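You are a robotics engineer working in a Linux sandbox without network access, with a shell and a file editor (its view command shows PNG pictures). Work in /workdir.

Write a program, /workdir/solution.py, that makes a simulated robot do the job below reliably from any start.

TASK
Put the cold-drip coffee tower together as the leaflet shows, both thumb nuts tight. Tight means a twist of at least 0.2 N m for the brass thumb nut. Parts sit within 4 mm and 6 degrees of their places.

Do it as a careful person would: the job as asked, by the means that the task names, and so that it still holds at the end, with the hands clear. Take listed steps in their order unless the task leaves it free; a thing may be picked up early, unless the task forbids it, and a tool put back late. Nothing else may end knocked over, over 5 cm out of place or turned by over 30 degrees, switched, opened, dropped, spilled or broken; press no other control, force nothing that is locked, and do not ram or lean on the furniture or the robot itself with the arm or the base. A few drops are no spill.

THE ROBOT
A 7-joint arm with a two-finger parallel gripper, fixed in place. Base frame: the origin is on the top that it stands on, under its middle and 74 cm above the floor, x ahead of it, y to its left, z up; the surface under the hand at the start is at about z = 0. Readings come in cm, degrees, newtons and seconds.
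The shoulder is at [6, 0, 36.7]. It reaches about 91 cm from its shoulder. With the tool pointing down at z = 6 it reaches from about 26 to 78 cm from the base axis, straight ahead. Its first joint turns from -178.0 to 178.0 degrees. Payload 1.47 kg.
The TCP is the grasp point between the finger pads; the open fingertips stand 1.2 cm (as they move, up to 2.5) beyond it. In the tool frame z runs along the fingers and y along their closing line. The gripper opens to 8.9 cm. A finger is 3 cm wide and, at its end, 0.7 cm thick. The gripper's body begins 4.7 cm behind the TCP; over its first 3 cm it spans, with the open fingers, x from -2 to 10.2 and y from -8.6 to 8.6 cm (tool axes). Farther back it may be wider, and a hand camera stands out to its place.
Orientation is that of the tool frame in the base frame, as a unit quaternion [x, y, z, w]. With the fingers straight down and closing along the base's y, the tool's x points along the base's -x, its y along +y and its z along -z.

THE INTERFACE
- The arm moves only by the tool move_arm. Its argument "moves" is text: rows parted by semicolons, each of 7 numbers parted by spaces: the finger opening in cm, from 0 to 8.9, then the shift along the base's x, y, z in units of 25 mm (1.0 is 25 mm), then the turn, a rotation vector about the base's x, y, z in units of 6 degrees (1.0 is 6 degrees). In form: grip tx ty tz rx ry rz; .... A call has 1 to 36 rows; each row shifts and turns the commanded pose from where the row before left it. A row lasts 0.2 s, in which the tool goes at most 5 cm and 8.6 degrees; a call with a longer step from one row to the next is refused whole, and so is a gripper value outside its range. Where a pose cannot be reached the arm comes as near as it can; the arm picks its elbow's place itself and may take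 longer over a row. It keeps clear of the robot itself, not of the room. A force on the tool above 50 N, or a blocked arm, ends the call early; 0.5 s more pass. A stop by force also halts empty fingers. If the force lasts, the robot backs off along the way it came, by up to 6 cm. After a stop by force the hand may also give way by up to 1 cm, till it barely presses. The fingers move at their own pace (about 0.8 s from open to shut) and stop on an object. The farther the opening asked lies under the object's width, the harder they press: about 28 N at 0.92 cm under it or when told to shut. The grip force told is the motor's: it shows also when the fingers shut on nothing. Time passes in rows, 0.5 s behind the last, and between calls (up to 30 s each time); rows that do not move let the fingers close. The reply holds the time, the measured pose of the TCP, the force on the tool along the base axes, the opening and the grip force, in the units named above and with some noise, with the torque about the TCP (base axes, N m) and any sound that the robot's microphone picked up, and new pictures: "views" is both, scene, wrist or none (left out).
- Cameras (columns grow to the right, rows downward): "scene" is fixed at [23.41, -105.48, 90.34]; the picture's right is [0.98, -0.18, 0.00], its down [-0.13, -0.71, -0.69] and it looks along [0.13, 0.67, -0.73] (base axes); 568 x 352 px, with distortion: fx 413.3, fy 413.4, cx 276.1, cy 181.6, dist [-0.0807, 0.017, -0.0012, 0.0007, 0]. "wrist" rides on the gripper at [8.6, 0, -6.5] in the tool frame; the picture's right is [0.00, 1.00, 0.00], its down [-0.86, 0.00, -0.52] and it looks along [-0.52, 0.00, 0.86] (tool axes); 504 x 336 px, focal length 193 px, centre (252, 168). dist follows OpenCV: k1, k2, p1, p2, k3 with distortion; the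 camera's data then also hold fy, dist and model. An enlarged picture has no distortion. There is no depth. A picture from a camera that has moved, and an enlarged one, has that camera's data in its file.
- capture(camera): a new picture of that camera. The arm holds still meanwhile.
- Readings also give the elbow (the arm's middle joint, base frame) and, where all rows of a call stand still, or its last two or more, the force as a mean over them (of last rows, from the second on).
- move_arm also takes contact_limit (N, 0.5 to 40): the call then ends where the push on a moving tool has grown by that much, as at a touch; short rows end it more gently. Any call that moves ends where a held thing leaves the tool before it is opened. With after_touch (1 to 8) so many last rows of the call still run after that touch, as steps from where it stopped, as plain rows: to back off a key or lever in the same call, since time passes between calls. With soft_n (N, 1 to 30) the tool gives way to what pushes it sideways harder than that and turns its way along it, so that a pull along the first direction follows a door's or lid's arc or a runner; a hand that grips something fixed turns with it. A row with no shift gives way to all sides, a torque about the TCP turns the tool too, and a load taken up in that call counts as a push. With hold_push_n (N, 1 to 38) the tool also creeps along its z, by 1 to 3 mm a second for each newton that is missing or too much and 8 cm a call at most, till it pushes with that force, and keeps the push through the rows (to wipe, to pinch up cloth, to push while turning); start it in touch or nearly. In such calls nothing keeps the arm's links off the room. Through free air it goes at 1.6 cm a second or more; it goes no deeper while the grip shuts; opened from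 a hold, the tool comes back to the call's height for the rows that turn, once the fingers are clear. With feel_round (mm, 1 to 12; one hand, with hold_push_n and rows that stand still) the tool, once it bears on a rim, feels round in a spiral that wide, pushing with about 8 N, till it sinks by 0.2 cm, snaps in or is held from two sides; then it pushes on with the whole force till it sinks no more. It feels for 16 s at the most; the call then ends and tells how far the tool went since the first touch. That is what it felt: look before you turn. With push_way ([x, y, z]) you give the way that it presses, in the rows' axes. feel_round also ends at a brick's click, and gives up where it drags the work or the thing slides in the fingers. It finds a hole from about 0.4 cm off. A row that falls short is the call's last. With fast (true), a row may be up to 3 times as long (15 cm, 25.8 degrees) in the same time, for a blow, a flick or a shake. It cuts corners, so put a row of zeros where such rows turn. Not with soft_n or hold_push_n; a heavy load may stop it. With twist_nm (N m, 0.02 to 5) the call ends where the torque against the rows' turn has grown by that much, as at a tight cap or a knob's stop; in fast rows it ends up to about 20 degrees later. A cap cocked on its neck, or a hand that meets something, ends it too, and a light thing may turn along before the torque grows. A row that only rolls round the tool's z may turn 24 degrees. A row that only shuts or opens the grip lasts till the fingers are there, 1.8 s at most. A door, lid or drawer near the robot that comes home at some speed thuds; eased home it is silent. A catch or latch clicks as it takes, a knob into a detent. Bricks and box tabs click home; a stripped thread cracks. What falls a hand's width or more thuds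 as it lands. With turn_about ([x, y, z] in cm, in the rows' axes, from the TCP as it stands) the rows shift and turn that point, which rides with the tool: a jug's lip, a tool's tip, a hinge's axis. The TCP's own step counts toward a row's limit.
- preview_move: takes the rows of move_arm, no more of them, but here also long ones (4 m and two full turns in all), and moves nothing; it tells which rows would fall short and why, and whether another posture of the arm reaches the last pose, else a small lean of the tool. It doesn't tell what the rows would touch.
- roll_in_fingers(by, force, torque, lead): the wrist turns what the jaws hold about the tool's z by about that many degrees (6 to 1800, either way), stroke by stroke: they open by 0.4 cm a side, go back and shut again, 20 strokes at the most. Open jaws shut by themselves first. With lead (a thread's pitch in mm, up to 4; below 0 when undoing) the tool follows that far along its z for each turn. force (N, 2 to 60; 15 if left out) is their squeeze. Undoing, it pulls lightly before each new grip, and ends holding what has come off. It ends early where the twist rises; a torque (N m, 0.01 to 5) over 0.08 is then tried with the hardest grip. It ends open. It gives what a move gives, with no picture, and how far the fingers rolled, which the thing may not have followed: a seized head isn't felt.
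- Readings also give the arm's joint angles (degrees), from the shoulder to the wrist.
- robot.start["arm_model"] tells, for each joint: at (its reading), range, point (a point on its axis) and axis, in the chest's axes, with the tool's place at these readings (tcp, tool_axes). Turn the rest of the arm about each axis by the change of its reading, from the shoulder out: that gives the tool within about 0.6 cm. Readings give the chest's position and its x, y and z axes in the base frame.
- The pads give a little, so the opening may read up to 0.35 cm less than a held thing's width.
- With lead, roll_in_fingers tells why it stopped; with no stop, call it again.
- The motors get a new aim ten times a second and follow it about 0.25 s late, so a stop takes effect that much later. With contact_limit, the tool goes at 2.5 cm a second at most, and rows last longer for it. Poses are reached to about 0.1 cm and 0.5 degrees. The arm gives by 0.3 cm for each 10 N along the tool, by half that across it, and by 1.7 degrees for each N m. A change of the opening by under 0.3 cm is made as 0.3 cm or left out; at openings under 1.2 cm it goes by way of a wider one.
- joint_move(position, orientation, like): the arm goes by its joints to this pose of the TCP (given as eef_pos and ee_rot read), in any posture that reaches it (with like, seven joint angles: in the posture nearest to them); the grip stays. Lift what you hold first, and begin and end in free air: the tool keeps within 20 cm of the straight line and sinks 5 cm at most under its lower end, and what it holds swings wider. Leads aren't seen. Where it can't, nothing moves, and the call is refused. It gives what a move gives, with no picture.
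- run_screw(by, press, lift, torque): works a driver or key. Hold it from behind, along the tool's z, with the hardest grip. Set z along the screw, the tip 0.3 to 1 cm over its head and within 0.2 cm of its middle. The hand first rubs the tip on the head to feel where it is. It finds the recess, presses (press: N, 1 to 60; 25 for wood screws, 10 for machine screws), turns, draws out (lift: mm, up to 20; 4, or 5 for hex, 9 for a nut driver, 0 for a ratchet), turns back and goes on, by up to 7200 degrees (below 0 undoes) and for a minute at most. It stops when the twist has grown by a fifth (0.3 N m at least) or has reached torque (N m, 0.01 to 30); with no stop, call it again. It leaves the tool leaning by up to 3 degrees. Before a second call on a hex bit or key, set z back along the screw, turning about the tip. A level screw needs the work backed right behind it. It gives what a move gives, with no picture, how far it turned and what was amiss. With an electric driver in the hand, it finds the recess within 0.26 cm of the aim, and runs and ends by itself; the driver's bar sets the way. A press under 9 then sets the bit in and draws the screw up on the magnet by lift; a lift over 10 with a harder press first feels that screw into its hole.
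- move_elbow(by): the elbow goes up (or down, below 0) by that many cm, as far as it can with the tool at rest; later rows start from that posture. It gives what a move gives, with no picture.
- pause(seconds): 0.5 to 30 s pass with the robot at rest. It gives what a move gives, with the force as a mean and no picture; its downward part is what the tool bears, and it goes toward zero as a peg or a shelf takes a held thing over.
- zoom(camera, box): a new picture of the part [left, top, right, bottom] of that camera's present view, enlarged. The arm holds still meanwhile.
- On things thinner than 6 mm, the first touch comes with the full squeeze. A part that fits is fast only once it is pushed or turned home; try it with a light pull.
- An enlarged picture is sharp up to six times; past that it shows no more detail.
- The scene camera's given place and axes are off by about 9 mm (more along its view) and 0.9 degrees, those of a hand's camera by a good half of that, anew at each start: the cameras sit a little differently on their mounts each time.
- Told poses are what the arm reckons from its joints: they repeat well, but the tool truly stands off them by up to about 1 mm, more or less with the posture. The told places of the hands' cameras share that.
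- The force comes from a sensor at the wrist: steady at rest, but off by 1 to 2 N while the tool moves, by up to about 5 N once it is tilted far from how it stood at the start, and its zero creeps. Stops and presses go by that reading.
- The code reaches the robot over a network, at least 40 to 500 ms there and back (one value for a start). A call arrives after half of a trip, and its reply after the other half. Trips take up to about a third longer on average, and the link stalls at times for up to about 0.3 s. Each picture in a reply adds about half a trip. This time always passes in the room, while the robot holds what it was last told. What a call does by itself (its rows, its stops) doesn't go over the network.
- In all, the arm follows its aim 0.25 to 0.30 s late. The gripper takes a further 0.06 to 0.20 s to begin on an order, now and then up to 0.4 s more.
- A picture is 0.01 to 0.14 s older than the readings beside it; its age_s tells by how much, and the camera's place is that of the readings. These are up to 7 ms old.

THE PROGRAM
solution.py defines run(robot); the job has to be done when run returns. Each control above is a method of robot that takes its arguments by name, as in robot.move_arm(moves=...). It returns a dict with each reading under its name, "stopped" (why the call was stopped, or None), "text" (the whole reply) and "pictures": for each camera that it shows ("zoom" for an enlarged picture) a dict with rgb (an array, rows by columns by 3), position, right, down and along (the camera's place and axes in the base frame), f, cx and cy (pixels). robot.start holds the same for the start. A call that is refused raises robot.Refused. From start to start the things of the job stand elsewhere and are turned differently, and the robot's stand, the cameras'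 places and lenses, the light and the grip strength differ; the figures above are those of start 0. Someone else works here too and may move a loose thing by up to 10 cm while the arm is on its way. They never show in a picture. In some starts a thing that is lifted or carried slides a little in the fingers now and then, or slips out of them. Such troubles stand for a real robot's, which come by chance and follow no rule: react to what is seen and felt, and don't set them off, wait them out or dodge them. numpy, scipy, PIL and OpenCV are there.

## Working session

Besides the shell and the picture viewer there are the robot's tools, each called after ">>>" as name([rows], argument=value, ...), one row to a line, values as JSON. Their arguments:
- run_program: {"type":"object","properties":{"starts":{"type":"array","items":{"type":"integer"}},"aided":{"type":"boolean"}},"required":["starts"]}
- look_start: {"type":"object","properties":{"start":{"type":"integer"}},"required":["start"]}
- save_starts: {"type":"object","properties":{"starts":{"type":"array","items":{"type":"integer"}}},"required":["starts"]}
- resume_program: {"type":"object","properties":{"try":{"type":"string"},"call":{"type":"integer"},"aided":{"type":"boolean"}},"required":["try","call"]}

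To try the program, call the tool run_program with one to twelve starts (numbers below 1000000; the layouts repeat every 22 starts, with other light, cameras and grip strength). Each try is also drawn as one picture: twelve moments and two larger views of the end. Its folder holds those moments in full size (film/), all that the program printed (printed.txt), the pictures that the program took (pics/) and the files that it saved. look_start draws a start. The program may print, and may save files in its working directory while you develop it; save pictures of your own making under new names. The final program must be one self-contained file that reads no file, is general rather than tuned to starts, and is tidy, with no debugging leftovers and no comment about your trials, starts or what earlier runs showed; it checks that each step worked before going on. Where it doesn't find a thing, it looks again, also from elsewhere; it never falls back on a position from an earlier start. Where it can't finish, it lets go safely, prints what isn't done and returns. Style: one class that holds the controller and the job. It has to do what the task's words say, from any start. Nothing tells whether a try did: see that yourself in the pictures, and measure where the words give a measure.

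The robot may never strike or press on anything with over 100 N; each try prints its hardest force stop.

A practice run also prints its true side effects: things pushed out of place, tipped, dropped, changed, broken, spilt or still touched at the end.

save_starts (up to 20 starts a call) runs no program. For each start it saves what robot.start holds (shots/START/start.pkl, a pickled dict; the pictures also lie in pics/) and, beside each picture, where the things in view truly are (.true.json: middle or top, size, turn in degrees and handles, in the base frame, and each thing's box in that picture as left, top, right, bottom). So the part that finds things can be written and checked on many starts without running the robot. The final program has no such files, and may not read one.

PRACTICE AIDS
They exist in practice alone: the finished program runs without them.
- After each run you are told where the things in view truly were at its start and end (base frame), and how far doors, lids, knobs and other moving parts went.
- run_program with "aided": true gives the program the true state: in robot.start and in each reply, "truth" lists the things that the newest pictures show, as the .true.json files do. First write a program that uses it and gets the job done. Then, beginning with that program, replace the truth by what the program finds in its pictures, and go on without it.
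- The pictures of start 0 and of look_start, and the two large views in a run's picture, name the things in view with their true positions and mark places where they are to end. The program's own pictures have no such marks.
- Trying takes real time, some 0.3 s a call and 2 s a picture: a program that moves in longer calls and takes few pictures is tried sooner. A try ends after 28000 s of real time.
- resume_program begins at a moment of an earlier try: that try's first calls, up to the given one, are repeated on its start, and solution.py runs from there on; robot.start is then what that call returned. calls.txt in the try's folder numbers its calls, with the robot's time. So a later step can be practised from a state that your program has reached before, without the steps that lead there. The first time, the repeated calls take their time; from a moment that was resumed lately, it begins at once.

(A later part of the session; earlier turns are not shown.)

```bash
cd /workdir && sed -n 440,930p solution.py
```

```text
# ---- the parts, their grips and their seats

TINT_AXES = np.array([[0, 1, 0], [1, -1, 0], [0, -1, 1]]).T  # from colours to green, red less green, blue less green


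def kind(tint, period=0, width=0, low=0, band=(0, 0), offsets=(0,), entry=0, drop=0, thread=0, tilts=(0,)):
    """How a part looks and is handled.

    tint: its colour against the table; period: the turn after which it looks the same, 0 if round;
    width: between the pads; low: the pads' lowest point; band: the heights by which they hold it;
    offsets: where along it they may do so; entry: how far over its seat it first meets the tower;
    drop: how far over its seat it is let go, where the hand has no room farther down;
    thread: how far over its seat it stays till it is screwed down;
    tilts: those at which it can rest on the table, the usual one first
    """
    return Record(tint=np.array(tint), period=period, width=width, low=low, band=band, offsets=offsets,
                  entry=entry, drop=drop, thread=thread, tilts=tilts)


ALONG_SHELF = (0, -1.3, 1.3, -2.65, 2.65, -4.5, 4.5, -6.5, 6.5)
KINDS = {
    "stand": kind((-0.3, 0.2, -0.1), 180),
    "beaker": kind((0.2, -0.14, 0.06), 0, 5.8, 3.8, (3.8, 6.8), entry=0.4, tilts=(0, 90)),
    "dark shelf": kind((-0.37, 0.23, -0.13), 180, 5.6, 0.25, (0, 1.4), ALONG_SHELF, 12.8, 1.0),
    "cup": kind((-0.37, 0.35, -0.55), 0, 5.0, 4.4, (4.4, 7.4), entry=2.6, tilts=(0, 68, 90, 180)),
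    "filter": kind((0.37, -0.05, 0.04), 0, 1.4, 4.75, (4.5, 6.0), entry=4.5, tilts=(0, 104)),
    "pale shelf": kind((0.47, 0.13, -0.12), 180, 5.6, 0.25, (0, 1.4), ALONG_SHELF, 2.8),
    "nut": kind((0.15, 0.17, -0.62), 0, 2.7, 0.35, (0.45, 1.6), entry=1.4, drop=0.8, thread=0.8, tilts=(0, 90, 180)),
    "tank": kind((-0.3, -0.4, 0.38), 0, 5.8, 6.0, (6.0, 9.2), entry=2.6, tilts=(0, 59, 90, 180)),
    "lid": kind((-0.33, 0.22, -0.11), 0, 5.8, 0.8, (0.7, 1.9), entry=0.7, tilts=(0, 90, 180)),
    "valve": kind((-0.3, 0.15, -0.47), entry=7.1, drop=2.2, tilts=(82.5,)),
    "holder": kind((0.55, 0.12, -0.11), 90),
}
LEAD = 1.25  # of the studs' thread, in mm
LEAFLET = Record(width=42, height=27, lean=0.5)  # lean: how far it goes back for each cm that it rises
PLAY = 0.08  # how far off the middle of its seat a part still goes in with ease
KNOB = 7.9  # from the valve's tip to the middle of its knob
# The leaflet's order: each part, what it goes onto, and its seat there.
STEPS = {
    "beaker": ("stand", (0, 0, 2.4)),
    "dark shelf": ("stand", (0, 0, 11.4)),
    "cup": ("dark shelf", (0, 0, -1.2)),
    "filter": ("cup", (0, 0, 3.0)),
    "pale shelf": ("stand", (0, 0, 21.4)),
    "nut 1": ("stand", (POSTS[0], 0, 22.8)),
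    "nut 2": ("stand", (POSTS[1], 0, 22.8)),
    "tank": ("pale shelf", (0, 0, -1.2)),
    "lid": ("tank", (0, 0, 8.5)),
    "valve": ("lid", (0, 0, -5.2)),
}
# Where the hand looks from, in polar terms, with bearings counted from the spot that the scene camera aims at.
AHEAD = [(38, -14, 38, 0, -10, 0), (45, 0, 38, 0, -10, 0), (38, 14, 38, 0, -10, 0), (71, 12, 38, 0, -31, 0),
         (64, 4, 38, 0, -31, 0), (71, -4, 38, 0, -31, 0), (64, -12, 38, 0, -31, 0)]
ASIDE = [(64, 24, 38, 0, -31, 0), (45, 28, 38, 0, -10, 0), (38, 42, 38, 0, -10, 0), (45, 56, 38, 0, -10, 0),
         (36, 68, 38, 0, -10, 0), (31, 84, 38, 0, 0, 0), (40, 90, 38, 0, -10, 0), (31, 106, 38, 0, 0, 0)]
AGAIN = [(76, 5, 38, 0, -40, 0), (60, 9, 38, 0, 0, 90), (36, 20, 38, 0, 0, -60), (55, 35, 38, 0, 0, 60),
         (50, 60, 38, 0, 0, 60), (45, 78, 38, 0, 0, 0), (42, 110, 38, 0, 0, 0), (31, 128, 38, 0, 0, 0)]
PLATE = Record(solids=[(0, 7, 10, 13.6, 17.3)], place=pose(4.2 * EY))  # the robot stands on it
OWN_BODY = np.concatenate([carry(PLATE.place, skin(PLATE.solids, 1.3)),
                           skin([(0, 0, 7, 11, 0), (6, 10, 28, 6.3, 0), (6, 28, 44, 10, 0)], 2.5),
                           skin([(0, 10, 70, 2.5, 0)], 2.5) + MAST])


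def kind_of(name):
    return KINDS[name.rstrip(" 12")]


def turns_of(name):
    """The turns about a part's own axis that leave it as it is."""
    return turn(EZ, np.arange(0, 360, kind_of(name).period or 12))


def rises_of(name):
    """Heights over its seat through which a part is lowered."""
    part = kind_of(name)
    return np.unique([part.drop, *np.arange(part.drop, part.entry, 3), part.entry + 2])


def pinch(width, low, band, pitch):
    """The tool's pose, leaning by pitch, whose pads reach down to low and bear evenly on a band of heights at x = 0."""
    frame = turn(EY, pitch) @ DOWN
    pad = carry(frame, grid((EX, 1.6, 0.1), (EZ, 1.9, 0.1)) + (fingertip(width) - 1.9) * EZ)
    rise = low - pad[:, 2].min()
    return pose([-pad[(pad[:, 2] + rise >= band[0]) & (pad[:, 2] + rise <= band[1]), 0].mean(), 0, rise]) @ frame


def grounded(name, place):
    """A part's place, raised as far as need be for it not to reach into the table."""
    return raised(place, lack(carry(place, skin(shape_of(name).solids, 0.15))[:, 2].min(), 0))


@functools.cache
def resting(name, tilt):
    """The pose of a tilted part that just touches the table."""
    return grounded(name, turn(EY, tilt))


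def rest_of(name, place):
    return min(kind_of(name).tilts, key=lambda tilt: abs(tilt - tilt_of(place)))


def hold(cost, width, low, band, along, skew=0, pitches=range(-60, 41, 10)):
    """A place for the pads on a resting part; along: how far along the table; skew: how far off square they stand."""
    return Record(cost=cost, width=width, low=low, band=band, along=along, skew=skew, pitches=pitches)


def holds_on(name, tilt):
    """Where a part that rests at a tilt can be held."""
    part, (_, bottom, top, _, _), knob, needle = kind_of(name), shape_of(name).solids[-1], (0.9, 1.3), (0.3, 0.8)
    if name == "valve":
        return [hold(0, 2.2, 0.2, knob, 8), hold(3, 2.2, 0.55, knob, 8), hold(2, 2.2, 0.2, knob, 8.5),
                hold(4, 2.2, 0.2, knob, 9), hold(6, 0.46, 0.15, needle, 5), hold(8, 0.46, 0.15, needle, 3),
                *(hold(4 + abs(skew) / 8, 2.4, 0.2, knob, KNOB, skew) for skew in (-42, -25, 25, 42))]
    if tilt == 0:
        hole_and_end = [hold(8, 7.45, 0.2, part.band, 5, skew, (0, -10, -15)) for skew in (-90, 90) if "shelf" in name]
        return [hold(x ** 2 / 15, part.width, part.low, part.band, x) for x in part.offsets] + hole_and_end
    if tilt == 180:
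        return [hold(0, part.width, max(top - bottom - 2.6, 0.2), (0, top - bottom), 0)]
    holds = []
    for _, low, high, radius, _ in shape_of(name).solids:
        for height in {max(high - 1.8, (low + high) / 2), (low + high) / 2}:
            x, _, z = carry(resting(name, tilt), [height * EZ])[0]
            holds += [hold(cost + lack(height, top - 1.8) / 2 + 3 * (high < top), 2 * radius, max(z - under, 0.2),
                           (z - 0.2, z + 0.2), x) for cost, under in ((0, 1.3), (2, 0.7))]
    return holds


@functools.cache
def grips_for(name, tilt):
    """Ways to hold a resting part, plainest first: the cost, the width, and the tool's pose in the part's frame."""
    grips, body = [], carry(resting(name, tilt), skin(shape_of(name).solids, 0.5))
    if "shelf" in name:
        body = body[np.linalg.norm(body[:, :2], axis=1) > SHELF_HOLE]
    for spot, pitch in ((spot, pitch) for spot in holds_on(name, tilt) for pitch in spot.pitches):
        lean = abs(pitch) / 20
        facings = {180: ((pitch + 40) / 25) ** 2, 0: 3 + lean} if tilt % 180 else {0: lean + (pitch > 0)}
        for facing, awkward in facings.items():
            tool = pose(spot.along * EX) @ turn(EZ, facing + spot.skew) @ pinch(spot.width, spot.low, spot.band, pitch)
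            fingers = finger_solids(spot.width + 0.9 * bool(spot.skew))
            if (min(depth_in(solid, carry(inverse(tool), body)).min() for solid in HAND_SOLIDS) > 0.3
                    and min(depth_in(solid, carry(inverse(tool @ ACROSS), body)).min() for solid in fingers) > -0.05):
                grips.append(Record(cost=spot.cost + awkward, width=spot.width, skew=spot.skew,
                                    pose=inverse(resting(name, tilt)) @ tool))
    return sorted(grips, key=lambda grip: grip.cost)


def releases_of(name):
    """Poses over the table in which a part may be let go, the most upright and the lowest first.

    A flat part that is let go on a slant drops onto its foot.
    """
    tilts = {*kind_of(name).tilts, *((35, 55, 70) if 180 in kind_of(name).tilts and shape_of(name).height < 2 else ())}
    choices = sorted(itertools.product(tilts, (0.3, 1, 2, 3)), key=lambda choice: choice[0] / 30 + choice[1])
    return [raised(resting(name, tilt), height) for tilt, height in choices]


class Trouble(Exception):
    """A step did not go as it should."""


class TowerBuilder:
    """The robot's controller and the job."""

    def __init__(self, robot):
        self.robot, self.reading = robot, robot.start
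        self.aim, self.grip = self.tool, OPEN  # what the arm and the fingers were last told
        self.lens = LENS  # the camera's pose in the tool frame
        self.parts = {}  # the pose of each part that is not in the hand
        self.held = self.in_hand = None  # the name of the part in the hand, and its pose in the tool frame
        self.seated = None  # that pose as it was when the part was gripped, or after it last slid
        self.width = 0  # of the part in the hand, between the pads
        self.clutter = np.zeros((0, 3))  # points on things that are no part of the job
        self.yard = np.zeros((1, 3))  # the edges of the area in which the parts lay
        self.corner = None  # where the map of the table begins
        self.lost = None  # where a part that is missing was last
        self.floor = 0  # how high such a part may stand, anywhere on the table, while it is looked for
        self.fallen = set()  # the parts that may have fallen over
        self.missed = []  # places at which a part was looked for in vain
        self.failed = []  # grasps that did not work
        self.lookouts = []  # the stations from which the table was surveyed
        self.done = []
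        self.mishaps = (Trouble, robot.Refused)

    # ---- moving

    def call(self, control, **arguments):
        """Work a control of the robot, and notice if the part in the hand has gone."""
        try:
            self.reading = getattr(self.robot, control)(**arguments)
        except self.robot.Refused:
            self.aim = self.tool
            raise
        lag = twist_between(self.aim, self.tool)
        if self.reading["stopped"] or np.abs(lag / [1, 1, 1, 4, 4, 4]).max() > 0.3:
            self.aim = self.tool
        elif control in ("move_arm", "joint_move"):
            self.aim = nudge(self.aim, 0.3 * lag)
        if self.held and self.reading["gripper_width"] < max(self.width - 0.7, 0.05):
            name, self.held, self.lost = self.held, None, self.tool @ self.in_hand
            self.fallen.add(name)
            raise Trouble(f"the {name} slipped out of the fingers")
        return self.reading

    @property
    def tool(self):
        return pose(self.reading["eef_pos"], Rotation.from_quat(self.reading["ee_rot"]).as_matrix())

    @property
    def load(self):
        return self.held and (self.held, self.in_hand)

    @property
    def joints(self):
        return np.array(self.reading["joint angles"])

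    def rows(self, tools):
        twists = [twist_between(a, b) / [2.5, 2.5, 2.5, 6, 6, 6] for a, b in zip([self.aim, *tools], tools)]
        return "; ".join(" ".join(f"{value:.4f}" for value in (self.grip, *twist)) for twist in twists)

    def follow(self, tools, **options):
        """Lead the tool through poses. False if something stopped it."""
        for batch in np.array_split(tools, -(-len(tools) // 36)):
            moves, self.aim = self.rows(batch), batch[-1]
            if self.call("move_arm", moves=moves, **options)["stopped"]:
                return False
        return True

    def can_follow(self, tools):
        """Whether the arm reaches these poses one after the other without a link touching anything."""
        joints = np.array(list(itertools.accumulate(tools, track, initial=self.joints)))
        return (arm_gap(joints, self.obstacles()).min() > 0.1
                and "would fall short" not in self.robot.preview_move(moves=self.rows(tools)))

    def line(self, goal, step):
        twist = twist_between(self.aim, goal)
        count = int(max(np.linalg.norm(twist[:3]) / step, np.linalg.norm(twist[3:]) / 5)) + 1
        return nudge(self.aim, np.outer(np.arange(1, count + 1) / count, twist))

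    def slide(self, goal, step=2.0, **options):
        return self.follow(self.line(goal, step), **options)

    def shift(self, by, step=2.0, **options):
        return self.slide(pose(by) @ self.aim, step, **options)

        self.grip = float(np.clip(opening, 0, OPEN))
        self.follow([self.aim])

    def rest(self):
        self.call("pause", seconds=0.5)

    def obstacles(self, without=None):
        return np.concatenate([carry(at, skin(shape_of(name).solids, 0.7)) for name, at in self.parts.items()
                               if name != without] + [self.clutter])

    def clearance(self, tools, opening, cloud, load=None):
        """At each tool pose: how near the hand and its load (name, pose in the hand) come to things and the table."""
        bodies = [(HAND_SOLIDS, np.eye(4)), (finger_solids(opening), ACROSS)]
        if load:
            bodies.append((shape_of(load[0]).solids, load[1]))
        local = carry(inverse(tools).astype(np.float32), np.concatenate([cloud, OWN_BODY]).astype(np.float32))
        which, index = np.nonzero((np.abs(local[..., 0]) < 19) & (np.abs(local[..., 1]) < 13)
                                  & (np.abs(local[..., 2] + 8) < 23))
        gap, height = np.full(len(tools), 9.0), np.full(len(tools), np.inf)
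        for solids, frame in bodies:
            inner, up = carry(inverse(frame), local[which, index]), (tools @ frame)[:, 2]
            np.minimum.at(gap, which, np.minimum.reduce([depth_in(solid, inner) for solid in solids]))
            for x, z0, z1, hx, hy in solids:
                flank = np.abs(up[:, :2]) @ [hx, hy] if hy else hx * np.hypot(up[:, 0], up[:, 1])
                height = np.minimum(height, up[:, 3] + x * up[:, 0] + np.minimum(z0 * up[:, 2], z1 * up[:, 2]) - flank)
        return gap, height - self.floor

    def postures(self, tools, rise, cloud):
        """For each tool pose, come to from straight above: what the best posture costs, and its joints up there."""
        arm = posture(tools[:, None], WRIST_ROLLS)
        joints, gap, play = arm.joints, 9, 90
        for height in np.linspace(0, rise, int(np.ceil(rise / 2.5)) + 1):
            joints = track(joints, raised(tools[:, None], height))
            gap, play = np.minimum(gap, arm_gap(joints, cloud)), np.minimum(play, joint_play(joints))
        play = np.minimum(play, 2 * (FOLD_LIMITS - joints[..., [3, 5]]).min(axis=-1))
        spare = np.minimum(arm.spare, posture(raised(tools[:, None], rise), WRIST_ROLLS).spare)
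        cost = ((arm.swivel / 25) ** 2 + (WRIST_ROLLS / 100) ** 2 + (arm.joints[..., 6] / 180) ** 2
                + lack(spare, 1.5) + 50 * lack(spare, 0.3) + 0.7 * lack(gap, 3) ** 2 + 15 * lack(gap, 0.8)
                + lack(play, 10) / 2 + lack(arm.joints[..., 5], 5) / 12 + 15 * lack(0.1, tools[:, None, 2, 2] + 0.3))
        cost[(spare < 0.05) | (gap < 0.2) | (play < 1) | (arm.swivel > 45)] = np.inf
        return cost.min(axis=1), unflipped(joints[np.arange(len(tools)), cost.argmin(axis=1)])

    def routes(self, start, goal):
        """Stations in polar terms for ways between two poses: plain ones first, then ones with chance detours."""
        plain = []
        for z, (near, far), out in itertools.product(max(start[2], goal[2]) + np.arange(0, 45, 4),
                                                     ((0, 99), (30, 66), (38, 54)), (0, 5)):
            if z < max(54, start[2] + 1, goal[2] + 1) and (not out or start[0] < 30):
                plain.append([start + [out, 0, 0.5, 0, 0, 0]] * (out > 0)
                             + [np.r_[np.clip(end[0], near, far), end[1], z, end[3:]] for end in (start, goal)])
        yield plain
        chance = np.random.default_rng(0)
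        for _ in range(4):
            detours = chance.normal(size=(40, 2, 6)) * [5, 8, 4, 8, 8, 15] + [0, 0, 6, 0, 0, 0]
            leans = np.where([0, 0, 0, 1, 1, 0], chance.choice([0, 0.5, 1], size=(40, 1, 1)), 1)
            routes = [np.array([start + a, *plain[chance.integers(len(plain))][-2:], goal + b]) for a, b in detours]
            yield [*(routes * leans), *(routes * leans)[:20, 1:3]]

    def ways_to(self, goal):
        """Stations of the joints that lead to a posture well clear of everything, the shortest way first."""
        cloud, opening = self.obstacles(), self.reading["gripper_width"]
        for routes in self.routes(to_polar(self.tool), to_polar(arm_frames(goal)[-1])):
            cost, joints = self.postures(from_polar(np.concatenate(routes)), 0, cloud)
            ways, rated = [[self.joints, goal]], []
            for own in np.split(np.arange(len(cost)), np.cumsum([len(route) for route in routes])[:-1]):
                if np.isfinite(cost[own]).all():
                    ways.append(without_repeats([self.joints, *joints[own], goal]))
            for way in sorted(ways, key=lambda way: len(sweep(way, 3))):
                joints = sweep(way, 3)
                if len(rated) > 1 and len(joints) > min(cost for cost, _ in rated):
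                    break
                tools = arm_frames(joints)[-1]
                gap = np.min([*self.clearance(tools, opening, cloud, self.load), arm_gap(joints, cloud)], axis=0)
                if gap[1:].min() > min(0.8, gap[0], gap[-1]) - 0.1 and joint_play(joints[1:]).min() > 0:
                    ease = np.minimum(np.arange(len(gap)), np.arange(len(gap))[::-1])
                    wanted = np.minimum(3.5, min(gap[0], gap[-1]) + ease)
                    astray = self.astray(tools) * np.clip(ease / 4, 0, 1)
                    rated.append((len(joints) + 3 * (lack(gap, wanted) ** 2).sum() + astray.sum() / 3, way))
            yield from (way for _, way in sorted(rated, key=lambda pair: pair[0]))

    def go(self, way):
        """Take the joints through stations, in legs so short that the robot has no cause to choose another way.

        A leg that the robot refuses is tried in rows, and ends the way: the result is then False.
        """
        for joints in sweep(way, 70)[1:]:
            leg, self.aim = sweep([self.joints, joints], 1.4), arm_frames(joints)[-1]
            try:
                stopped = self.call("joint_move", position=self.aim[:3, 3].tolist(), like=joints.tolist(),
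                                    orientation=Rotation.from_matrix(self.aim[:3, :3]).as_quat().tolist())["stopped"]
                refused = False
            except self.robot.Refused:
                tools, refused = arm_frames(leg[1:37])[-1], True
                stopped = self.can_follow(tools) and not self.follow(tools)
            if stopped and "left the tool" not in str(self.reading["stopped"]):
                self.shift(2 * EZ)
                raise Trouble("the arm was stopped on its way")
            if stopped or refused:
                return False
        return True

    def climb(self):
        """Lift the tool in rows, up or away from the robot, if there is room for that."""
        outward = unit((self.aim[:3, 3] - SHOULDER) * [1, 1, 0])
        for by in (7 * EZ, 5 * (EZ + outward), 6 * outward):
            tools = self.line(pose(by) @ self.aim, 1.5)
            gap = self.clearance(tools, self.reading["gripper_width"], self.obstacles(), self.load)[0]
            if tools[-1, 2, 3] < 55 and gap.min() > min(gap[0], 0.8) - 0.1 and self.can_follow(tools):
                return self.follow(tools)
        return False

    def reach(self, tool, rise=0):
        """Go through free air to a height over a pose, ready to come down to it. False if there is no way."""
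        (cost, joints), stuck = self.postures(tool[None], rise, self.obstacles()), 0
        for _ in range(8 * bool(np.isfinite(cost[0]))):
            before, way = self.joints, next(itertools.islice(self.ways_to(joints[0]), stuck, None), None)
            if way is None or stuck > 1:
                if self.aim[2, 3] > 40 and not stuck or not self.climb():
                    break
            elif self.go(way) or (np.allclose(self.aim, raised(tool, rise), atol=0.1)
                                  and self.can_follow(self.line(tool, 2))):
                return True
            stuck = stuck + 1 if np.allclose(self.joints, before, atol=3) else 0
        return False

    def travel(self, tool, rise):
        if not self.reach(tool, rise):
            raise Trouble("there is no free way for the arm")

    # ---- measuring parts in the hand camera's pictures

    def as_view(self, picture):
        axes = Rotation.from_matrix(np.c_[picture["right"], picture["down"], picture["along"]]).as_matrix()
        return Record(image=picture["rgb"].astype(np.float32), tool=pose(picture["position"], axes) @ inverse(LENS),
                      f=picture["f"], centre=np.array([picture["cx"], picture["cy"]]), fields={},
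                      size=np.array(picture["rgb"].shape[1::-1]), opening=self.reading["gripper_width"], held=self.load)

    def foresee(self, tool):
        """The view, without its image, that the camera would have with the hand at a pose."""
        return Record(tool=tool, f=WIDE_F, centre=WIDE_SIZE / 2, size=WIDE_SIZE, opening=self.reading["gripper_width"],
                      held=self.load)

    def eye(self, view):
        return (view.tool @ self.lens)[:3, 3]

    def project(self, view, points):
        local = carry(inverse(view.tool @ self.lens), points)
        return view.centre + view.f * local[..., :2] / np.maximum(local[..., 2:], 0.5)

    def pixels_per_cm(self, view, point):
        return view.f / max(carry(inverse(view.tool @ self.lens), [point])[0, 2], 1.0)

    def shown(self, view, points, name=None, place=None, see_through=True):
        """Which of the points, on the named part at that place, lie in the picture with nothing before them."""
        blockers = [(finger_solids(view.opening), view.tool @ ACROSS, 0.12), (HAND_SOLIDS[:1], view.tool, 0.12),
                    (PLATE.solids, PLATE.place, 0)]
        if name:
            blockers.append((shape_of(name).opaque if see_through else shape_of(name).solids, place, -0.04))
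        if view.held and view.held[0] != name:
            blockers.append((shape_of(view.held[0]).solids, view.tool @ view.held[1], 0.25))
        blockers += [(shape_of(other).opaque, at, -0.04) for other, at in self.parts.items()
                     if other != name and np.linalg.norm((at[:3, 3] - points[0])[:2]) < 25]
        pixels, lifted = self.project(view, points), points + 0.2 * unit(self.eye(view) - points)
        free = ((pixels > 3) & (pixels < view.size - 3)).all(axis=1)
        for solids, frame, grow in blockers:
            local = carry(inverse(frame), np.vstack([lifted[free], self.eye(view)]))
            hidden = np.zeros(len(local) - 1, bool)
            for solid in solids:
                hidden |= hidden_by(solid, local[:-1], local[-1], grow)
            free[free] = ~hidden
        return free

    def edges(self, name, place, view, spacing):
        """A part's edge points that a view shows: in the room, in the picture, and their normals there."""
        points, ways = outline(shape_of(name), place, self.eye(view), spacing)
        keep = self.shown(view, points, name, place, tilt_of(place) < 45)  # little shows through a lying glass
        points, ways = points[keep], ways[keep]
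        pixels = self.project(view, points)
        tangent = unit(self.project(view, points + 0.01 * ways) - pixels)
        return points, pixels, tangent[:, ::-1] * [1, -1]

    def search(self, name, places, shifts, views, step):
        """Of all places, each moved by every shift: the one whose edges match the views best."""
        best = (-np.inf, places[0])
        for place in places:
            total, count = np.zeros(len(shifts)), 10
            for view in views:
                points, _, normals = self.edges(name, place, view, 0.6)
                if len(points):
                    blur = max(0.8, round(1.2 * step * self.pixels_per_cm(view, places[0][:3, 3])) / 2)
                    if blur not in view.fields:
                        view.fields[blur] = edge_field(view.image, blur)
                    field = sample(view.fields[blur], self.project(view, points + shifts[:, None]))
                    doubled = np.c_[normals[:, 0] ** 2 - normals[:, 1] ** 2, 2 * normals.prod(axis=1)]
                    total, count = total + np.einsum("snk,nk->s", field, doubled), count + len(points)
            if total.max() / count > best[0]:
                best = (total.max() / count, pose(shifts[total.argmax()]) @ place)
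        return best[1]

    def refine(self, name, start, views, freedom, with_lens=False, slack=(0.12, 0.06, 0.03), hold=0.0):
        """Slide a part along the twists in freedom till its edges lie on those in the views.

        Gives the place and the share of its edges that were found. With with_lens, the camera's seat
        on the hand is fitted along with it. hold: so many edge points' worth of pull back to the start.
        """
        place, gone = start, np.zeros(len(freedom) + 6 * with_lens)
        arms = skin(shape_of(name).solids, 1.5) @ start[:3, :3].T
        moves = freedom[:, None, :3] + np.radians(np.cross(freedom[:, None, 3:], arms))
        levers = np.r_[np.linalg.norm(moves, axis=2).mean(axis=1), np.zeros(6 * with_lens)]
        for width in slack:
            terms = []
            for view in views:
                points, pixels, normals = self.edges(name, place, view, 0.2)
                if len(points) < 8:
                    continue
                scale = view.f / carry(inverse(view.tool @ self.lens), points)[:, 2]
                spread = np.maximum(width * scale, 0.6)
                offsets, clear = edge_peaks(view.image, pixels, normals, np.ceil(2.5 * spread.max()),
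                                            max(3, 0.22 * np.median(scale)))
                pull = np.stack([((self.project(view, points + 0.01 * axis) - pixels) * normals).sum(axis=1) / 0.01
                                 for axis in np.eye(3)], axis=1)
                slopes = np.c_[pull, np.radians(np.cross(points - place[:3, 3], pull))] @ freedom.T
                if with_lens:
                    axes = view.tool[:3, :3]
                    slopes = np.c_[slopes, -pull @ axes, -np.radians(np.cross(points - self.eye(view), pull)) @ axes]
                terms.append((slopes / spread[:, None], offsets / spread[:, None], clear))
            if not terms:
                return place, 0.0
            change, stiffness = 0 * gone, hold * (levers / width) ** 2
            for _ in range(8):
                normal, push, found = np.diag(0.05 + stiffness), -stiffness * gone, []
                for slopes, offsets, clear in terms:
                    votes = clear * np.exp(-0.5 * (offsets - (slopes @ change)[:, None]) ** 2)
                    mass = votes.sum(axis=1)
                    weight = mass / (mass + 0.15)
                    normal = normal + slopes.T @ (slopes * weight[:, None])
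                    push = push + slopes.T @ (weight * (votes * offsets).sum(axis=1) / (mass + 1e-9))
                    found.append(votes.max(axis=1))
                change = np.linalg.solve(normal, push)
            place, gone = nudge(place, change[:len(freedom)] @ freedom), gone + change
            if with_lens:
                self.lens = nudge(self.lens, change[len(freedom):])
        found = np.concatenate(found)
        return place, float(np.minimum(2 * found, 1).sum() / (len(found) + 5))

    # ---- finding things on the table
```

```bash
cd /workdir && sed -n 930,1365p solution.py
```

```text
    # ---- finding things on the table

    def flatten(self, view, image, z):
        """A view's image laid on the level plane at height z, in the map's cells, and which cells it covers."""
        covered = np.ones(image.shape[:2], np.float32)
        for x, z0, z1, hx, hy in finger_solids(view.opening):
            corners = list(itertools.product((x - hx - 0.2, x + hx + 0.2), (-hy - 0.3, hy + 0.3), (z0, z1 + 0.3)))
            if z1 > -3:
                pixels = self.project(view, carry(view.tool @ ACROSS, corners))
                cv2.fillConvexPoly(covered, cv2.convexHull(pixels.astype(np.int32)), 0)
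        camera = np.array([[view.f, 0, view.centre[0] - 0.5], [0, view.f, view.centre[1] - 0.5], [0, 0, 1]])
        cells = np.array([[CELL, 0, self.corner[0]], [0, CELL, self.corner[1]], [0, 0, z], [0, 0, 1]])
        warp = dict(M=camera @ inverse(view.tool @ self.lens)[:3] @ cells, dsize=(MAP_SIZE, MAP_SIZE),
                    flags=cv2.INTER_LINEAR | cv2.WARP_INVERSE_MAP)
        eye, (rows, columns) = self.eye(view), np.ogrid[:MAP_SIZE, :MAP_SIZE]
        near = np.hypot(self.corner[0] + CELL * columns - eye[0], self.corner[1] + CELL * rows - eye[1])
        return (cv2.warpPerspective(image, borderMode=cv2.BORDER_REPLICATE, **warp),
                (cv2.warpPerspective(covered, **warp) > 0.99) & (near < 1.3 * (eye[2] - z)))

    def edge_map(self, views, z, maps):
        """The edges that the views agree on at height z; maps keeps those worked out before."""
        if z not in maps:
            flat = [self.flatten(view, view.image, z) for view in views]
            maps[z] = (sum(edge_field(image, 0.8, 2.5) * covered[..., None] for image, covered in flat)
                       / sum((covered for _, covered in flat), 0.7)[..., None]).astype(np.float32)
        return maps[z]

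    def spots(self, name, yaws, views, maps):
        """Where on the table the level edges of an upright part match best."""
        points, ways = outline(shape_of(name), np.eye(4), 1000 * EZ, 0.2)
        keep = (np.abs(ways[:, 2]) < 0.8) & (points[:, 2] < 10)
        points, ways, levels = points[keep], ways[keep], np.round(points[keep, 2] / 0.7) * 0.7
        half = int(np.linalg.norm(points[:, :2], axis=1).max() / CELL) + 2
        scores = np.zeros((len(yaws), MAP_SIZE, MAP_SIZE), np.float32)
        for score, yaw in zip(scores, yaws):
            cells = np.round(carry(turn(EZ, yaw), points)[:, 1::-1] / CELL).astype(int) + half
            doubled = 2 * (np.arctan2(ways[:, 1], ways[:, 0]) + np.radians(yaw + 90))
            for z in np.unique(levels):
                for channel, weights in enumerate((np.cos(doubled), np.sin(doubled))):
                    kernel = np.zeros((2 * half + 1, 2 * half + 1), np.float32)
                    np.add.at(kernel, tuple(cells[levels == z].T), weights[levels == z] / len(points))
                    score += cv2.filter2D(self.edge_map(views, z, maps)[..., channel], -1, kernel)
        return [pose([*(self.corner + CELL * peak[::-1]), 0]) @ turn(EZ, yaws[scores[:, peak[0], peak[1]].argmax()])
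                for peak in highest(scores.max(axis=0), 8)]

    def tint(self, name, place, views):
        """A part's colour against the grey table round it: lightness, red over green, blue over green (logs)."""
        model = shape_of(name)
        points = carry(place, skin(model.solids, 0.7) * [0.7, 0.7, 1])
        reach = np.linalg.norm((points - points.mean(axis=0))[:, :2], axis=1).max() / 0.7
        around = np.concatenate([(reach + out) * circle(24) for out in (1, 2.5, 4)]) + points.mean(axis=0) * [1, 1, 0]
        tints = []
        for view in views:
            inner, outer = points[self.shown(view, points, name, place)], around[self.shown(view, around)]
            if len(inner) > len(points) / 8 and len(outer) > 12:
                own, table = (np.log(sample(view.image, self.project(view, p)) + 5) @ TINT_AXES for p in (inner, outer))
                greyest = np.argsort(np.linalg.norm(table[:, 1:] - [-0.1, 0.03], axis=1))[:len(table) // 2]
                tints.append(np.median(own, axis=0) - np.median(table[greyest], axis=0))
        return np.median(tints, axis=0) if tints else np.full(3, 9.0)

    def valve_spots(self, views):
        """Places for the valve, lying or leaning, with its knob at a brass patch that no other part explains."""
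        cells = self.corner + CELL * np.moveaxis(np.indices((MAP_SIZE, MAP_SIZE))[::-1], 0, -1)
        tints = [np.log(view.image + 5) @ TINT_AXES for view in views]
        brass = [np.clip(-t[..., 2] - 2 * np.abs(t[..., 1] - 0.12), 0, 0.3).astype(np.float32) for t in tints]
        for height in (1.1, 2.6, 4.1, 5.6):
            flat = [self.flatten(view, image, height) for view, image in zip(views, brass)]
            agreed = sum(image * covered for image, covered in flat) / sum((covered for _, covered in flat), 0.7)
            agreed = cv2.GaussianBlur(agreed, (0, 0), 1.5) - cv2.GaussianBlur(agreed, (0, 0), 5)
            for name, at in self.parts.items():
                if name in ("stand", "cup", "nut 1", "nut 2"):
                    x, _, _, *halves = max(shape_of(name).solids, key=lambda solid: solid[3])
                    local = carry(inverse(at), np.dstack([cells, 0 * agreed]))
                    agreed[depth_in((x, -99, 99, *halves), local) < 0.7] = 0
            for peak in highest(agreed, 5 if height < 2 else 2):
                knob = pose([*cells[tuple(peak)], height])
                tilt = turn(EY, np.degrees(np.arccos((height - 0.15) / KNOB))) @ pose(-KNOB * EZ)
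                nearest = sorted(views, key=lambda view: np.linalg.norm(self.eye(view) - knob[:3, 3]))[:5]
                places = knob @ turn(EZ, np.arange(0, 360, 7.5)) @ tilt
                yield self.search("valve", places, level_grid(0.6, 0.3), nearest, 0.3)

    def patches(self, name, views, near):
        """The likeliest spots for a fallen part, to judge by its colour: on the table, the stand's foot or a shelf."""
        part, known, rated = kind_of(name), np.concatenate([self.obstacles(), OWN_BODY]), []
        hue, size = unit(part.tint * [0.3, 1, 0.8]), part.width / CELL / 3.5
        tints = [(np.log(view.image + 5) @ TINT_AXES * [0.3, 1, 0.8]).astype(np.float32) for view in views]
        boards = [(at, [solid for solid in shape_of(other).solids if solid[4]][-1])
                  for other, at in self.parts.items() if kind_of(other).period == 180]
        for at, board in [(np.eye(4), (0, -3, 0, 200, 200)), *boards]:
            level = at[2, 3] + board[2]
            flat = [self.flatten(view, tint, level + part.width / 2) for view, tint in zip(views, tints)]
            total = sum(np.dstack([tint, np.ones_like(covered)]) * covered[..., None] for tint, covered in flat)
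            inner, outer = (cv2.GaussianBlur(total, (0, 0), blur) for blur in (size, 2.5 * size))
            contrast = inner[..., :3] / (inner[..., 3:] + 0.01) - outer[..., :3] / (outer[..., 3:] + 0.01)
            likeness = (contrast @ hue - np.linalg.norm(np.cross(contrast, hue), axis=2)) * (total[..., 3] > 0)
            taller = cKDTree(known[known[:, 2] > level + 0.6, :2])
            for peak in highest(likeness, 60):
                spot = np.r_[self.corner + CELL * peak[::-1], level]
                if (depth_in(board, carry(inverse(at), [spot - 0.5 * EZ]))[0] < 0 and taller.query(spot[:2])[0] > 0.7
                        and self.outside(spot) < 14):
                    misses = sum(np.linalg.norm(miss[:3, 3] - spot) < 3 for miss in self.missed)
                    far = np.linalg.norm(spot[:2] - near[:2, 3]) / 20
                    rated.append((likeness[tuple(peak)] / (1 + far ** 2) / 3 ** misses, spot))
        return [spot for _, spot in sorted(rated, key=lambda pair: -pair[0])[:3]]

    def rating(self, name, place, share, views):
        """How sure it is that a part is at a place, from the share of its edges that were found and from its colour."""
        tint = kind_of(name).tint
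        odd = np.linalg.norm((self.tint(name, place, views) - tint) * [0.2 if name in self.fallen else 0.45, 1, 0.8])
        return share - 2 * lack(0.12 + 0.25 * np.linalg.norm(tint[1:]), odd)

    def find(self, name, views, maps):
        """Where the views show a loose part in its usual posture, or None."""
        best, found = 0.49, None
        yaws = np.arange(0, max(kind_of(name).period, 1), 6)
        for place in self.valve_spots(views) if name == "valve" else self.spots(name, yaws, views, maps):
            place, share = self.refine(name, place, views, self.freedom(name, place), slack=(0.3, 0.12))
            taken = any(depth_in(solid, carry(inverse(at) @ place, [[0, 0, 0.6]]))[0] < 0.5
                        for other, at in self.parts.items() if name not in ("valve", "holder") and other != name
                        for solid in shape_of(other).solids)
            if share > best and not taken:
                score = (self.rating(name, place, share, views)
                         - (lack(5, self.outside(place[:3, 3])) / 100 if name == "valve" else 0)
                         - 0.15 * any(np.linalg.norm((miss - place)[:3, 3]) < 2.5 for miss in self.missed))
                if score > best:
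                    best, found = score, grounded(name, place)
        return found

    def best_rest(self, name, spot, views):
        """Of all the ways in which a part can rest near a spot, the one that fits the views best, and its rating."""
        half, rated = shape_of(name).height / 2, []
        reach = np.clip(half, 1.2, 3)
        for tilt in kind_of(name).tilts:
            rest = pose(-half * np.sin(np.radians(tilt)) * EX) @ resting(name, tilt)
            places = pose(spot) @ turn(EZ, np.arange(0, 360 if tilt % 180 else 1, 10)) @ rest
            for some in np.array_split(places, 9 if tilt % 180 else 1):
                place = self.search(name, some, level_grid(reach, reach / 10), views, reach / 10)
                freedom = self.freedom(name, place)
                place, share = self.refine(name, place, views, freedom, slack=(0.25, 0.12, 0.06, 0.04))
                rated.append((place, self.rating(name, place, share, views)))
        return max(rated, key=lambda pair: pair[1])

    def freedom(self, name, place):
        """The twists along which a part that rests on something is fitted."""
        if name == "valve":
            return np.r_[np.eye(6)[:2], np.c_[np.zeros((2, 3)), place[:3, :2].T]]
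        return LEVEL if kind_of(name).period or rest_of(name, place) % 180 else LEVEL[:2]

    def find_stand(self, views):
        """Find the stand by its ring and its posts, and fit the camera's seat on the hand to it."""
        lens = self.lens
        for spot in self.spots("stand", [0], views, {}):
            nearest = sorted(views, key=lambda view: np.linalg.norm(self.eye(view) - spot[:3, 3]))[:4]
            place = self.search("stand", spot @ turn(EZ, np.arange(0, 180, 5)), level_grid(1.2, 0.4), nearest, 0.4)
            place, share = self.refine("stand", place, views, LEVEL, True, (0.6, 0.6, 0.3, 0.15, 0.08))
            if share > 0.65 and np.linalg.norm((self.lens - LENS)[:3, 3]) < 3:
                return place
            self.lens = lens
        return None

    def find_clutter(self, views):
        """Points on whatever else stands about: the heights at which the views agree on its pattern."""
        heights, agreement = np.arange(0, 30, 0.7), []
        greys = [view.image.mean(axis=2) for view in views]
        for z in heights:
            total = squares = count = 0
            for view, grey in zip(views, greys):
                image, covered = self.flatten(view, grey, z)
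                pattern = cv2.GaussianBlur(image, (0, 0), 0.7) - cv2.GaussianBlur(image, (0, 0), 2)
                pattern *= covered / np.sqrt(cv2.GaussianBlur(pattern ** 2, (0, 0), 2) + 2.5 ** 2)
                total, squares, count = total + pattern, squares + pattern ** 2, count + covered
            agreement.append(cv2.GaussianBlur((total ** 2 - squares) / (count * (count - 1) + 4), (0, 0), 2))
        height = heights[np.argmax(agreement, axis=0)]
        smooth = ndimage.maximum_filter(height, 3) - ndimage.minimum_filter(height, 3) < 3
        patches, _ = ndimage.label((np.max(agreement, axis=0) > 0.27) & smooth)
        keep = (patches > 0) & (np.bincount(patches.ravel())[patches] > 60) & (height > 2)
        rows, columns = 3 * np.argwhere(keep[::3, ::3]).T
        points = np.c_[self.corner + CELL * np.c_[columns, rows], height[rows, columns]]
        known = cKDTree(np.concatenate([self.obstacles(), OWN_BODY])[:, :2])
        points = points[known.query(points[:, :2])[0] > 3.5]
        sheet = self.find_leaflet(points[points[:, 2] > 5])
        return np.r_[points, sheet[known.query(sheet[:, :2])[0] > 3.5]]

    def find_leaflet(self, points):
        """Points all over the leaflet, which shows only in patches: the slanted sheet that holds most given points."""
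        seen, back = points[:0], EX
        neighbours = np.linalg.norm((points[:, None] - points)[..., :2], axis=2) < LEAFLET.width / 2 + 1
        for way in circle(180) if len(points) else ():
            feet = points @ (way - LEAFLET.lean * EZ)
            near = neighbours & (np.abs(feet[:, None] - feet) < 0.8)
            if near.sum(axis=1).max() > len(seen):
                seen, back = points[near[near.sum(axis=1).argmax()]], way
        if len(seen) < 20 or np.ptp(seen[:, 2]) < 4:
            return points[:0]
        aside, up = np.cross(EZ, back), EZ + LEAFLET.lean * back
        aside *= np.sign((seen.mean(axis=0) - self.parts["stand"][:3, 3]) @ aside)  # its far end may be out of view
        middle = ((np.percentile(seen @ aside, 2) + LEAFLET.width / 2 - 1) * aside + LEAFLET.height / 2 * up
                  + np.median(seen @ (back - LEAFLET.lean * EZ)) * back)
        return middle + grid((aside, LEAFLET.width / 2 + 2, 1.2), (up, LEAFLET.height / 2, 1.2))

    # ---- looking

    def look(self):
        return self.as_view(self.robot.capture(camera="wrist")["pictures"]["wrist"])

    def close_up(self, points, margin=0.8):
        """An enlarged picture of what lies round the points."""
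        wide = self.foresee(self.tool)
        pixels = self.project(wide, points).clip(0, WIDE_SIZE)
        span = np.ptp(pixels, axis=0) + 2 * margin * self.pixels_per_cm(wide, np.mean(points, axis=0))
        size = np.clip(np.ceil((span / [3, 2]).max()), 28, 168) * np.array([3, 2])
        corner = np.clip((pixels.min(axis=0) + pixels.max(axis=0) - size) / 2, 0, WIDE_SIZE - size)
        box = [int(value) for value in (*corner, *(corner + size))]
        return self.as_view(self.robot.zoom(camera="wrist", box=box)["pictures"]["zoom"])

    def view_of(self, name, place, margin=0.8):
        return self.close_up(carry(place, skin(shape_of(name).solids, 1.5)), margin)

    def with_room(self, tool):
        """Poses at and over the given one at which the hand stands well clear, the lowest first."""
        tools = raised(tool, np.arange(0, 27, 2))
        gap = np.minimum(*self.clearance(tools, self.reading["gripper_width"], self.obstacles(), self.load))
        return tools[(gap > 2) & (posture(tools).spare > 0.5)]

    def visit(self, tool):
        """Go to a pose to look from, or as little above it as leaves room. False if the arm can't."""
        arrived = any(self.reach(free) for free in self.with_room(tool)[:4:3])
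        self.rest()
        return arrived

    def stations_for(self, point, tool):
        """Poses beside the tool's, or else upright ones, that give the camera a free view of a point; best first."""
        rated = []
        for over in [tool, *(upright_over(point + 9 * EZ, spin) for spin in (0, 90, -90))]:
            ahead, aside = over[:3, :2].T * [1, 1, 0]
            for shift, cost in zip([-6 * ahead, *np.outer([10, -10, 15, -15], aside)], (0, 4, 4, 12, 12)):
                for station in self.with_room(pose(shift) @ over)[:1]:
                    view = self.foresee(station)
                    if self.shown(view, point + 0.3 * EZ + circle(6)).all() and self.outside(station[:3, 3]) < 17:
                        rated.append((cost + np.linalg.norm(self.eye(view) - point) + 12 * (over is not tool), station))
        return [station for _, station in sorted(rated, key=lambda pair: pair[0])[:4]]

    def look_from(self, stations):
        """A wide picture from each station (in polar terms) that the arm can get to."""
        return [self.look() for station in stations if self.visit(from_polar(station))]

    def look_round(self, place, spread, height=34):
        """Wide pictures of a place from four sides."""
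        radius, bearing = to_polar(place)[:2]
        radii = np.clip(radius - 2 + spread * np.array([-1, 0, 1, 0]), 34, 74)
        bearings = bearing + np.degrees(spread / max(radius, 30)) * np.array([0, 1, 0, -1])
        stations = np.array([(out, way, height, 0, -min(out - 26, 35), 0) for out, way in zip(radii, bearings)])
        return self.look_from(stations[self.near_yard(stations)])

    def near_yard(self, stations):
        """Which stations lie so near the parts that no wall is to be feared there."""
        return self.outside(from_polar(stations)[:, :3, 3]) < 15

    def survey(self):
        """Find the stand, the loose parts and what else is in the way, keeping near ground that is seen to be open."""
        scene = self.robot.start["pictures"]["scene"]
        gaze = scene["position"] - scene["along"] * scene["position"][2] / scene["along"][2]
        ahead, open_ground = to_polar(pose(gaze)) * np.eye(6)[1], [gaze, SHOULDER + EY, SHOULDER - EY]
        self.corner = gaze[:2] - CELL * MAP_SIZE / 2
        self.leave_start()
        views, stations, waiting = [], AHEAD + ahead, np.zeros((0, 6))
        for pattern in (ASIDE, AGAIN):
            waiting = np.r_[waiting, pattern + ahead, np.multiply(pattern, [1, -1, 1, 1, 1, -1]) + ahead]
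            while True:
                if len(stations):
                    self.lookouts += list(stations)
                    views += self.look_from(stations)
                    self.find_upright(views)
                found = [at[:3, 3] for at in self.parts.values()]
                self.yard = ConvexHull(np.array(open_ground + found)[:, :2]).equations
                near = self.near_yard(waiting)
                stations, waiting = waiting[near], waiting[~near]
                if not len(stations):
                    break
            if "valve" not in self.parts and (valve := self.find("valve", views, {})) is not None:
                self.parts["valve"] = valve
            if set(STEPS) < set(self.parts):
                break
        if "stand" not in self.parts:
            raise Trouble("the stand was not found")
        self.yard = ConvexHull(self.obstacles()[:, :2]).equations
        self.clutter = self.find_clutter(views)

    def find_upright(self, views):
        """Find afresh all parts but the valve. The first time that the stand is seen, closer views of it are added."""
        if "stand" not in self.parts:
            if (stand := self.find_stand(views)) is None:
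                return
            self.parts["stand"], self.corner = stand, stand[:2, 3] - CELL * MAP_SIZE / 2
            views += self.calibrate(views)
        self.parts, maps = {"stand": self.parts["stand"]}, {}
        for name in sorted({*STEPS, "holder"} - {"valve"}):
            if (place := self.find(name, views, maps)) is not None:
                self.parts[name] = place

    def leave_start(self):
        """Rise over whatever may stand about, and unwind the wrist."""
        radius, bearing, height, _, _, spin = to_polar(self.tool)
        spin = (spin + self.joints[6] + 180) % 360 - 180 - self.joints[6]
        for share in (1, 0.5, 0):
            self.slide(from_polar([radius, bearing, max(height, 40), 0, 0, share * spin]))

    def calibrate(self, earlier):
        """Look at the stand from three sides, and fit its place and the camera's seat to all views."""
        radius, bearing = to_polar(self.parts["stand"])[:2]
        wide, close = [], []
        for spin in (0, -120, 120):
            wide += self.look_from([(radius, bearing, 31, 0, 0, spin)])
            close.append(self.view_of("stand", self.parts["stand"]))
        self.parts["stand"], _ = self.refine("stand", self.parts["stand"], earlier + wide + close, LEVEL, True,
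                                             (0.3, 0.15, 0.08, 0.04, 0.03))
        return wide

    def inspect(self, name, around=None):
        """Measure a part that rests on something from close by, and give the view. None if it is not where it was."""
        place = self.parts[name]
        self.rest()
        points = carry(place, skin(shape_of(name).solids, 1.5))
        view = self.close_up(points if around is None else points[np.linalg.norm(points - around, axis=1) < 12], 1.8)
        fitted, share = self.refine(name, place, [view], self.freedom(name, place), hold=2)
        if share < 0.75:
            turns = (0, -3, 3, -6, 6) if len(self.freedom(name, place)) > 2 else [0]
            near = self.search(name, nudge(place, np.outer(turns, LEVEL[2])), level_grid(1.2, 0.1), [view], 0.15)
            near, better = self.refine(name, near, [view], self.freedom(name, near), hold=2)
            if better > share + 0.1:
                fitted, share = near, better
        if share < 0.55:
            return None
        self.parts[name] = grounded(name, fitted)
        return view

    def examine(self, name, spots):
        """Go from spot to spot and look closely from three sides for a fallen part. Its place, or None."""
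        extent = kind_of(name).width / 2 * EZ + shape_of(name).height / 2 * circle(8)
        self.set_grip(OPEN)
        for spot in spots:
            views, self.floor = [], shape_of(name).height
            try:
                for station in self.stations_for(spot, upright_over(spot + 8 * EZ, 45)):
                    if len(views) < 3 and self.visit(station):
                        views.append(self.close_up(spot + extent, 2.5))
            finally:
                self.floor = 0
            place, rating = self.best_rest(name, spot, views) if views else (None, 0)
            if rating > 0.55:
                return place
            self.missed.append(pose(spot))
        return None

    def relocate(self, name, near):
        """Find a part that has gone from a place, looking from more and more sides."""
        self.parts.pop(name, None)
        self.lost, views = near, []
        any_way = name in self.fallen and len(kind_of(name).tilts) > 1
        for spread in (7, 16, None):
            views += self.look_round(near, spread) if spread else self.look_from(self.lookouts)
            if views:
                place = self.examine(name, self.patches(name, views, near)) if any_way else self.find(name, views, {})
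                if place is not None:
                    self.parts[name] = place
                    return
        self.fallen ^= {name}  # it may well lie otherwise than was thought
        raise Trouble(f"the {name} was not found")

    def find_tower(self):
        """Find the tower anew by its topmost shelf or its stand, and take the rest to have moved along."""
        tower = {name: self.parts[name] for name in ["stand", *self.done]}
        top = [name for name in tower if kind_of(name).period][-1]
        views = self.look_round(tower[top], 10, 46)
        self.parts = {name: at for name, at in self.parts.items() if name not in tower}
        turned = nudge(tower[top], np.outer(np.arange(-40, 41, 4), LEVEL[2]))
        place = self.search(top, turned, level_grid(12, 0.5), views, 0.5)
        place, share = self.refine(top, place, views, LEVEL, slack=(0.4, 0.2, 0.1))
        moved = place @ inverse(tower[top]) if share > 0.5 else np.eye(4)
        self.parts.update({name: moved @ at for name, at in tower.items()})

    def review(self, name):
        """Measure in all directions a part that should be in the tower. False if it is not to be seen there."""
        seat, entry = self.parts[name], kind_of(name).entry
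        freedom, slack = np.eye(6)[:6 if kind_of(name).period else 5], (0.2, 0.12, 0.06, 0.03)
        for station in [None, *self.stations_for(carry(seat, [shape_of(name).height * EZ])[0], self.tool)[:3]]:
            if station is None or self.visit(station):
                self.rest()
                view = self.view_of(name, seat)
                place, share = self.refine(name, seat, [view], freedom, slack=slack, hold=0.5)
                if share < 0.55:
                    view = self.view_of(name, raised(seat, entry / 2), 1 + entry / 2)
                    place = self.search(name, [seat], np.outer(np.arange(0, entry + 0.3, 0.1), EZ), [view], 0.2)
                    place, share = self.refine(name, place, [view], freedom, slack=(0.4, *slack), hold=0.2)
                if share > 0.55:
                    self.parts[name] = place
                    if self.in_seat(name, kind_of(name).thread):
                        return True
        return self.parts[name] is not seat

    def measure_held(self, standing=False):
        """Measure how the part sits in the hand, and give its place; standing: it has not been lifted yet."""
        self.rest()
        view = self.view_of(self.held, self.tool @ self.in_hand, 1.5)
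        place, (x, y, z), anew = view.tool @ self.seated, view.tool[:3, :3].T, standing
        if standing:
            fitted, share = self.refine(self.held, place, [view], self.freedom(self.held, place), hold=1)
            if share < 0.55 and self.held == "valve":  # the pads may have swung it round
                knob = pose(carry(place, [KNOB * EZ])[0])
                swung = self.search("valve", knob @ turn(EZ, np.arange(-45, 46, 3)) @ inverse(knob) @ place,
                                    level_grid(0.6, 0.1), [view], 0.15)
                fitted, share = self.refine("valve", swung, [view], self.freedom("valve", swung), hold=1)
        else:
            pads = view.tool @ pose(1.5 * EZ)
            rocking = np.r_[np.radians(np.cross(y, (place - pads)[:3, 3])), y]
            freedom = np.array([[*x, 0, 0, 0], [*y, 0, 0, 0], [*z, 0, 0, 0], rocking])
            fitted, share = self.refine(self.held, place, [view], freedom, hold=1)
            slid = self.search(self.held, [place], grid((place[:3, 2], 1.0, 0.1)), [view], 0.1)
            slid, better = self.refine(self.held, slid, [view], freedom, hold=1)
            if better > share + 0.04:
                fitted, share, anew = slid, better, True
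            if share < 0.65:
                view = self.view_of(self.held, raised(place, -1.3), 2.5)
                rocked = pads @ turn(EY, np.arange(-36, 37, 3)) @ inverse(pads) @ place
                slides = grid((x, 2, 0.15), (z, 2.4, 0.15)) - 1.3 * (EZ - y[2] * y)
                slid = self.search(self.held, rocked, slides, [view], 0.15)
                slid, better = self.refine(self.held, slid, [view], freedom, hold=1)
                if better > share + 0.15:
                    fitted, share, anew = slid, better, True
        if share > 0.45:
            self.in_hand = inverse(view.tool) @ fitted
            self.seated = self.in_hand if anew else self.seated
        return view.tool @ self.in_hand

    # ---- choosing grasps
```

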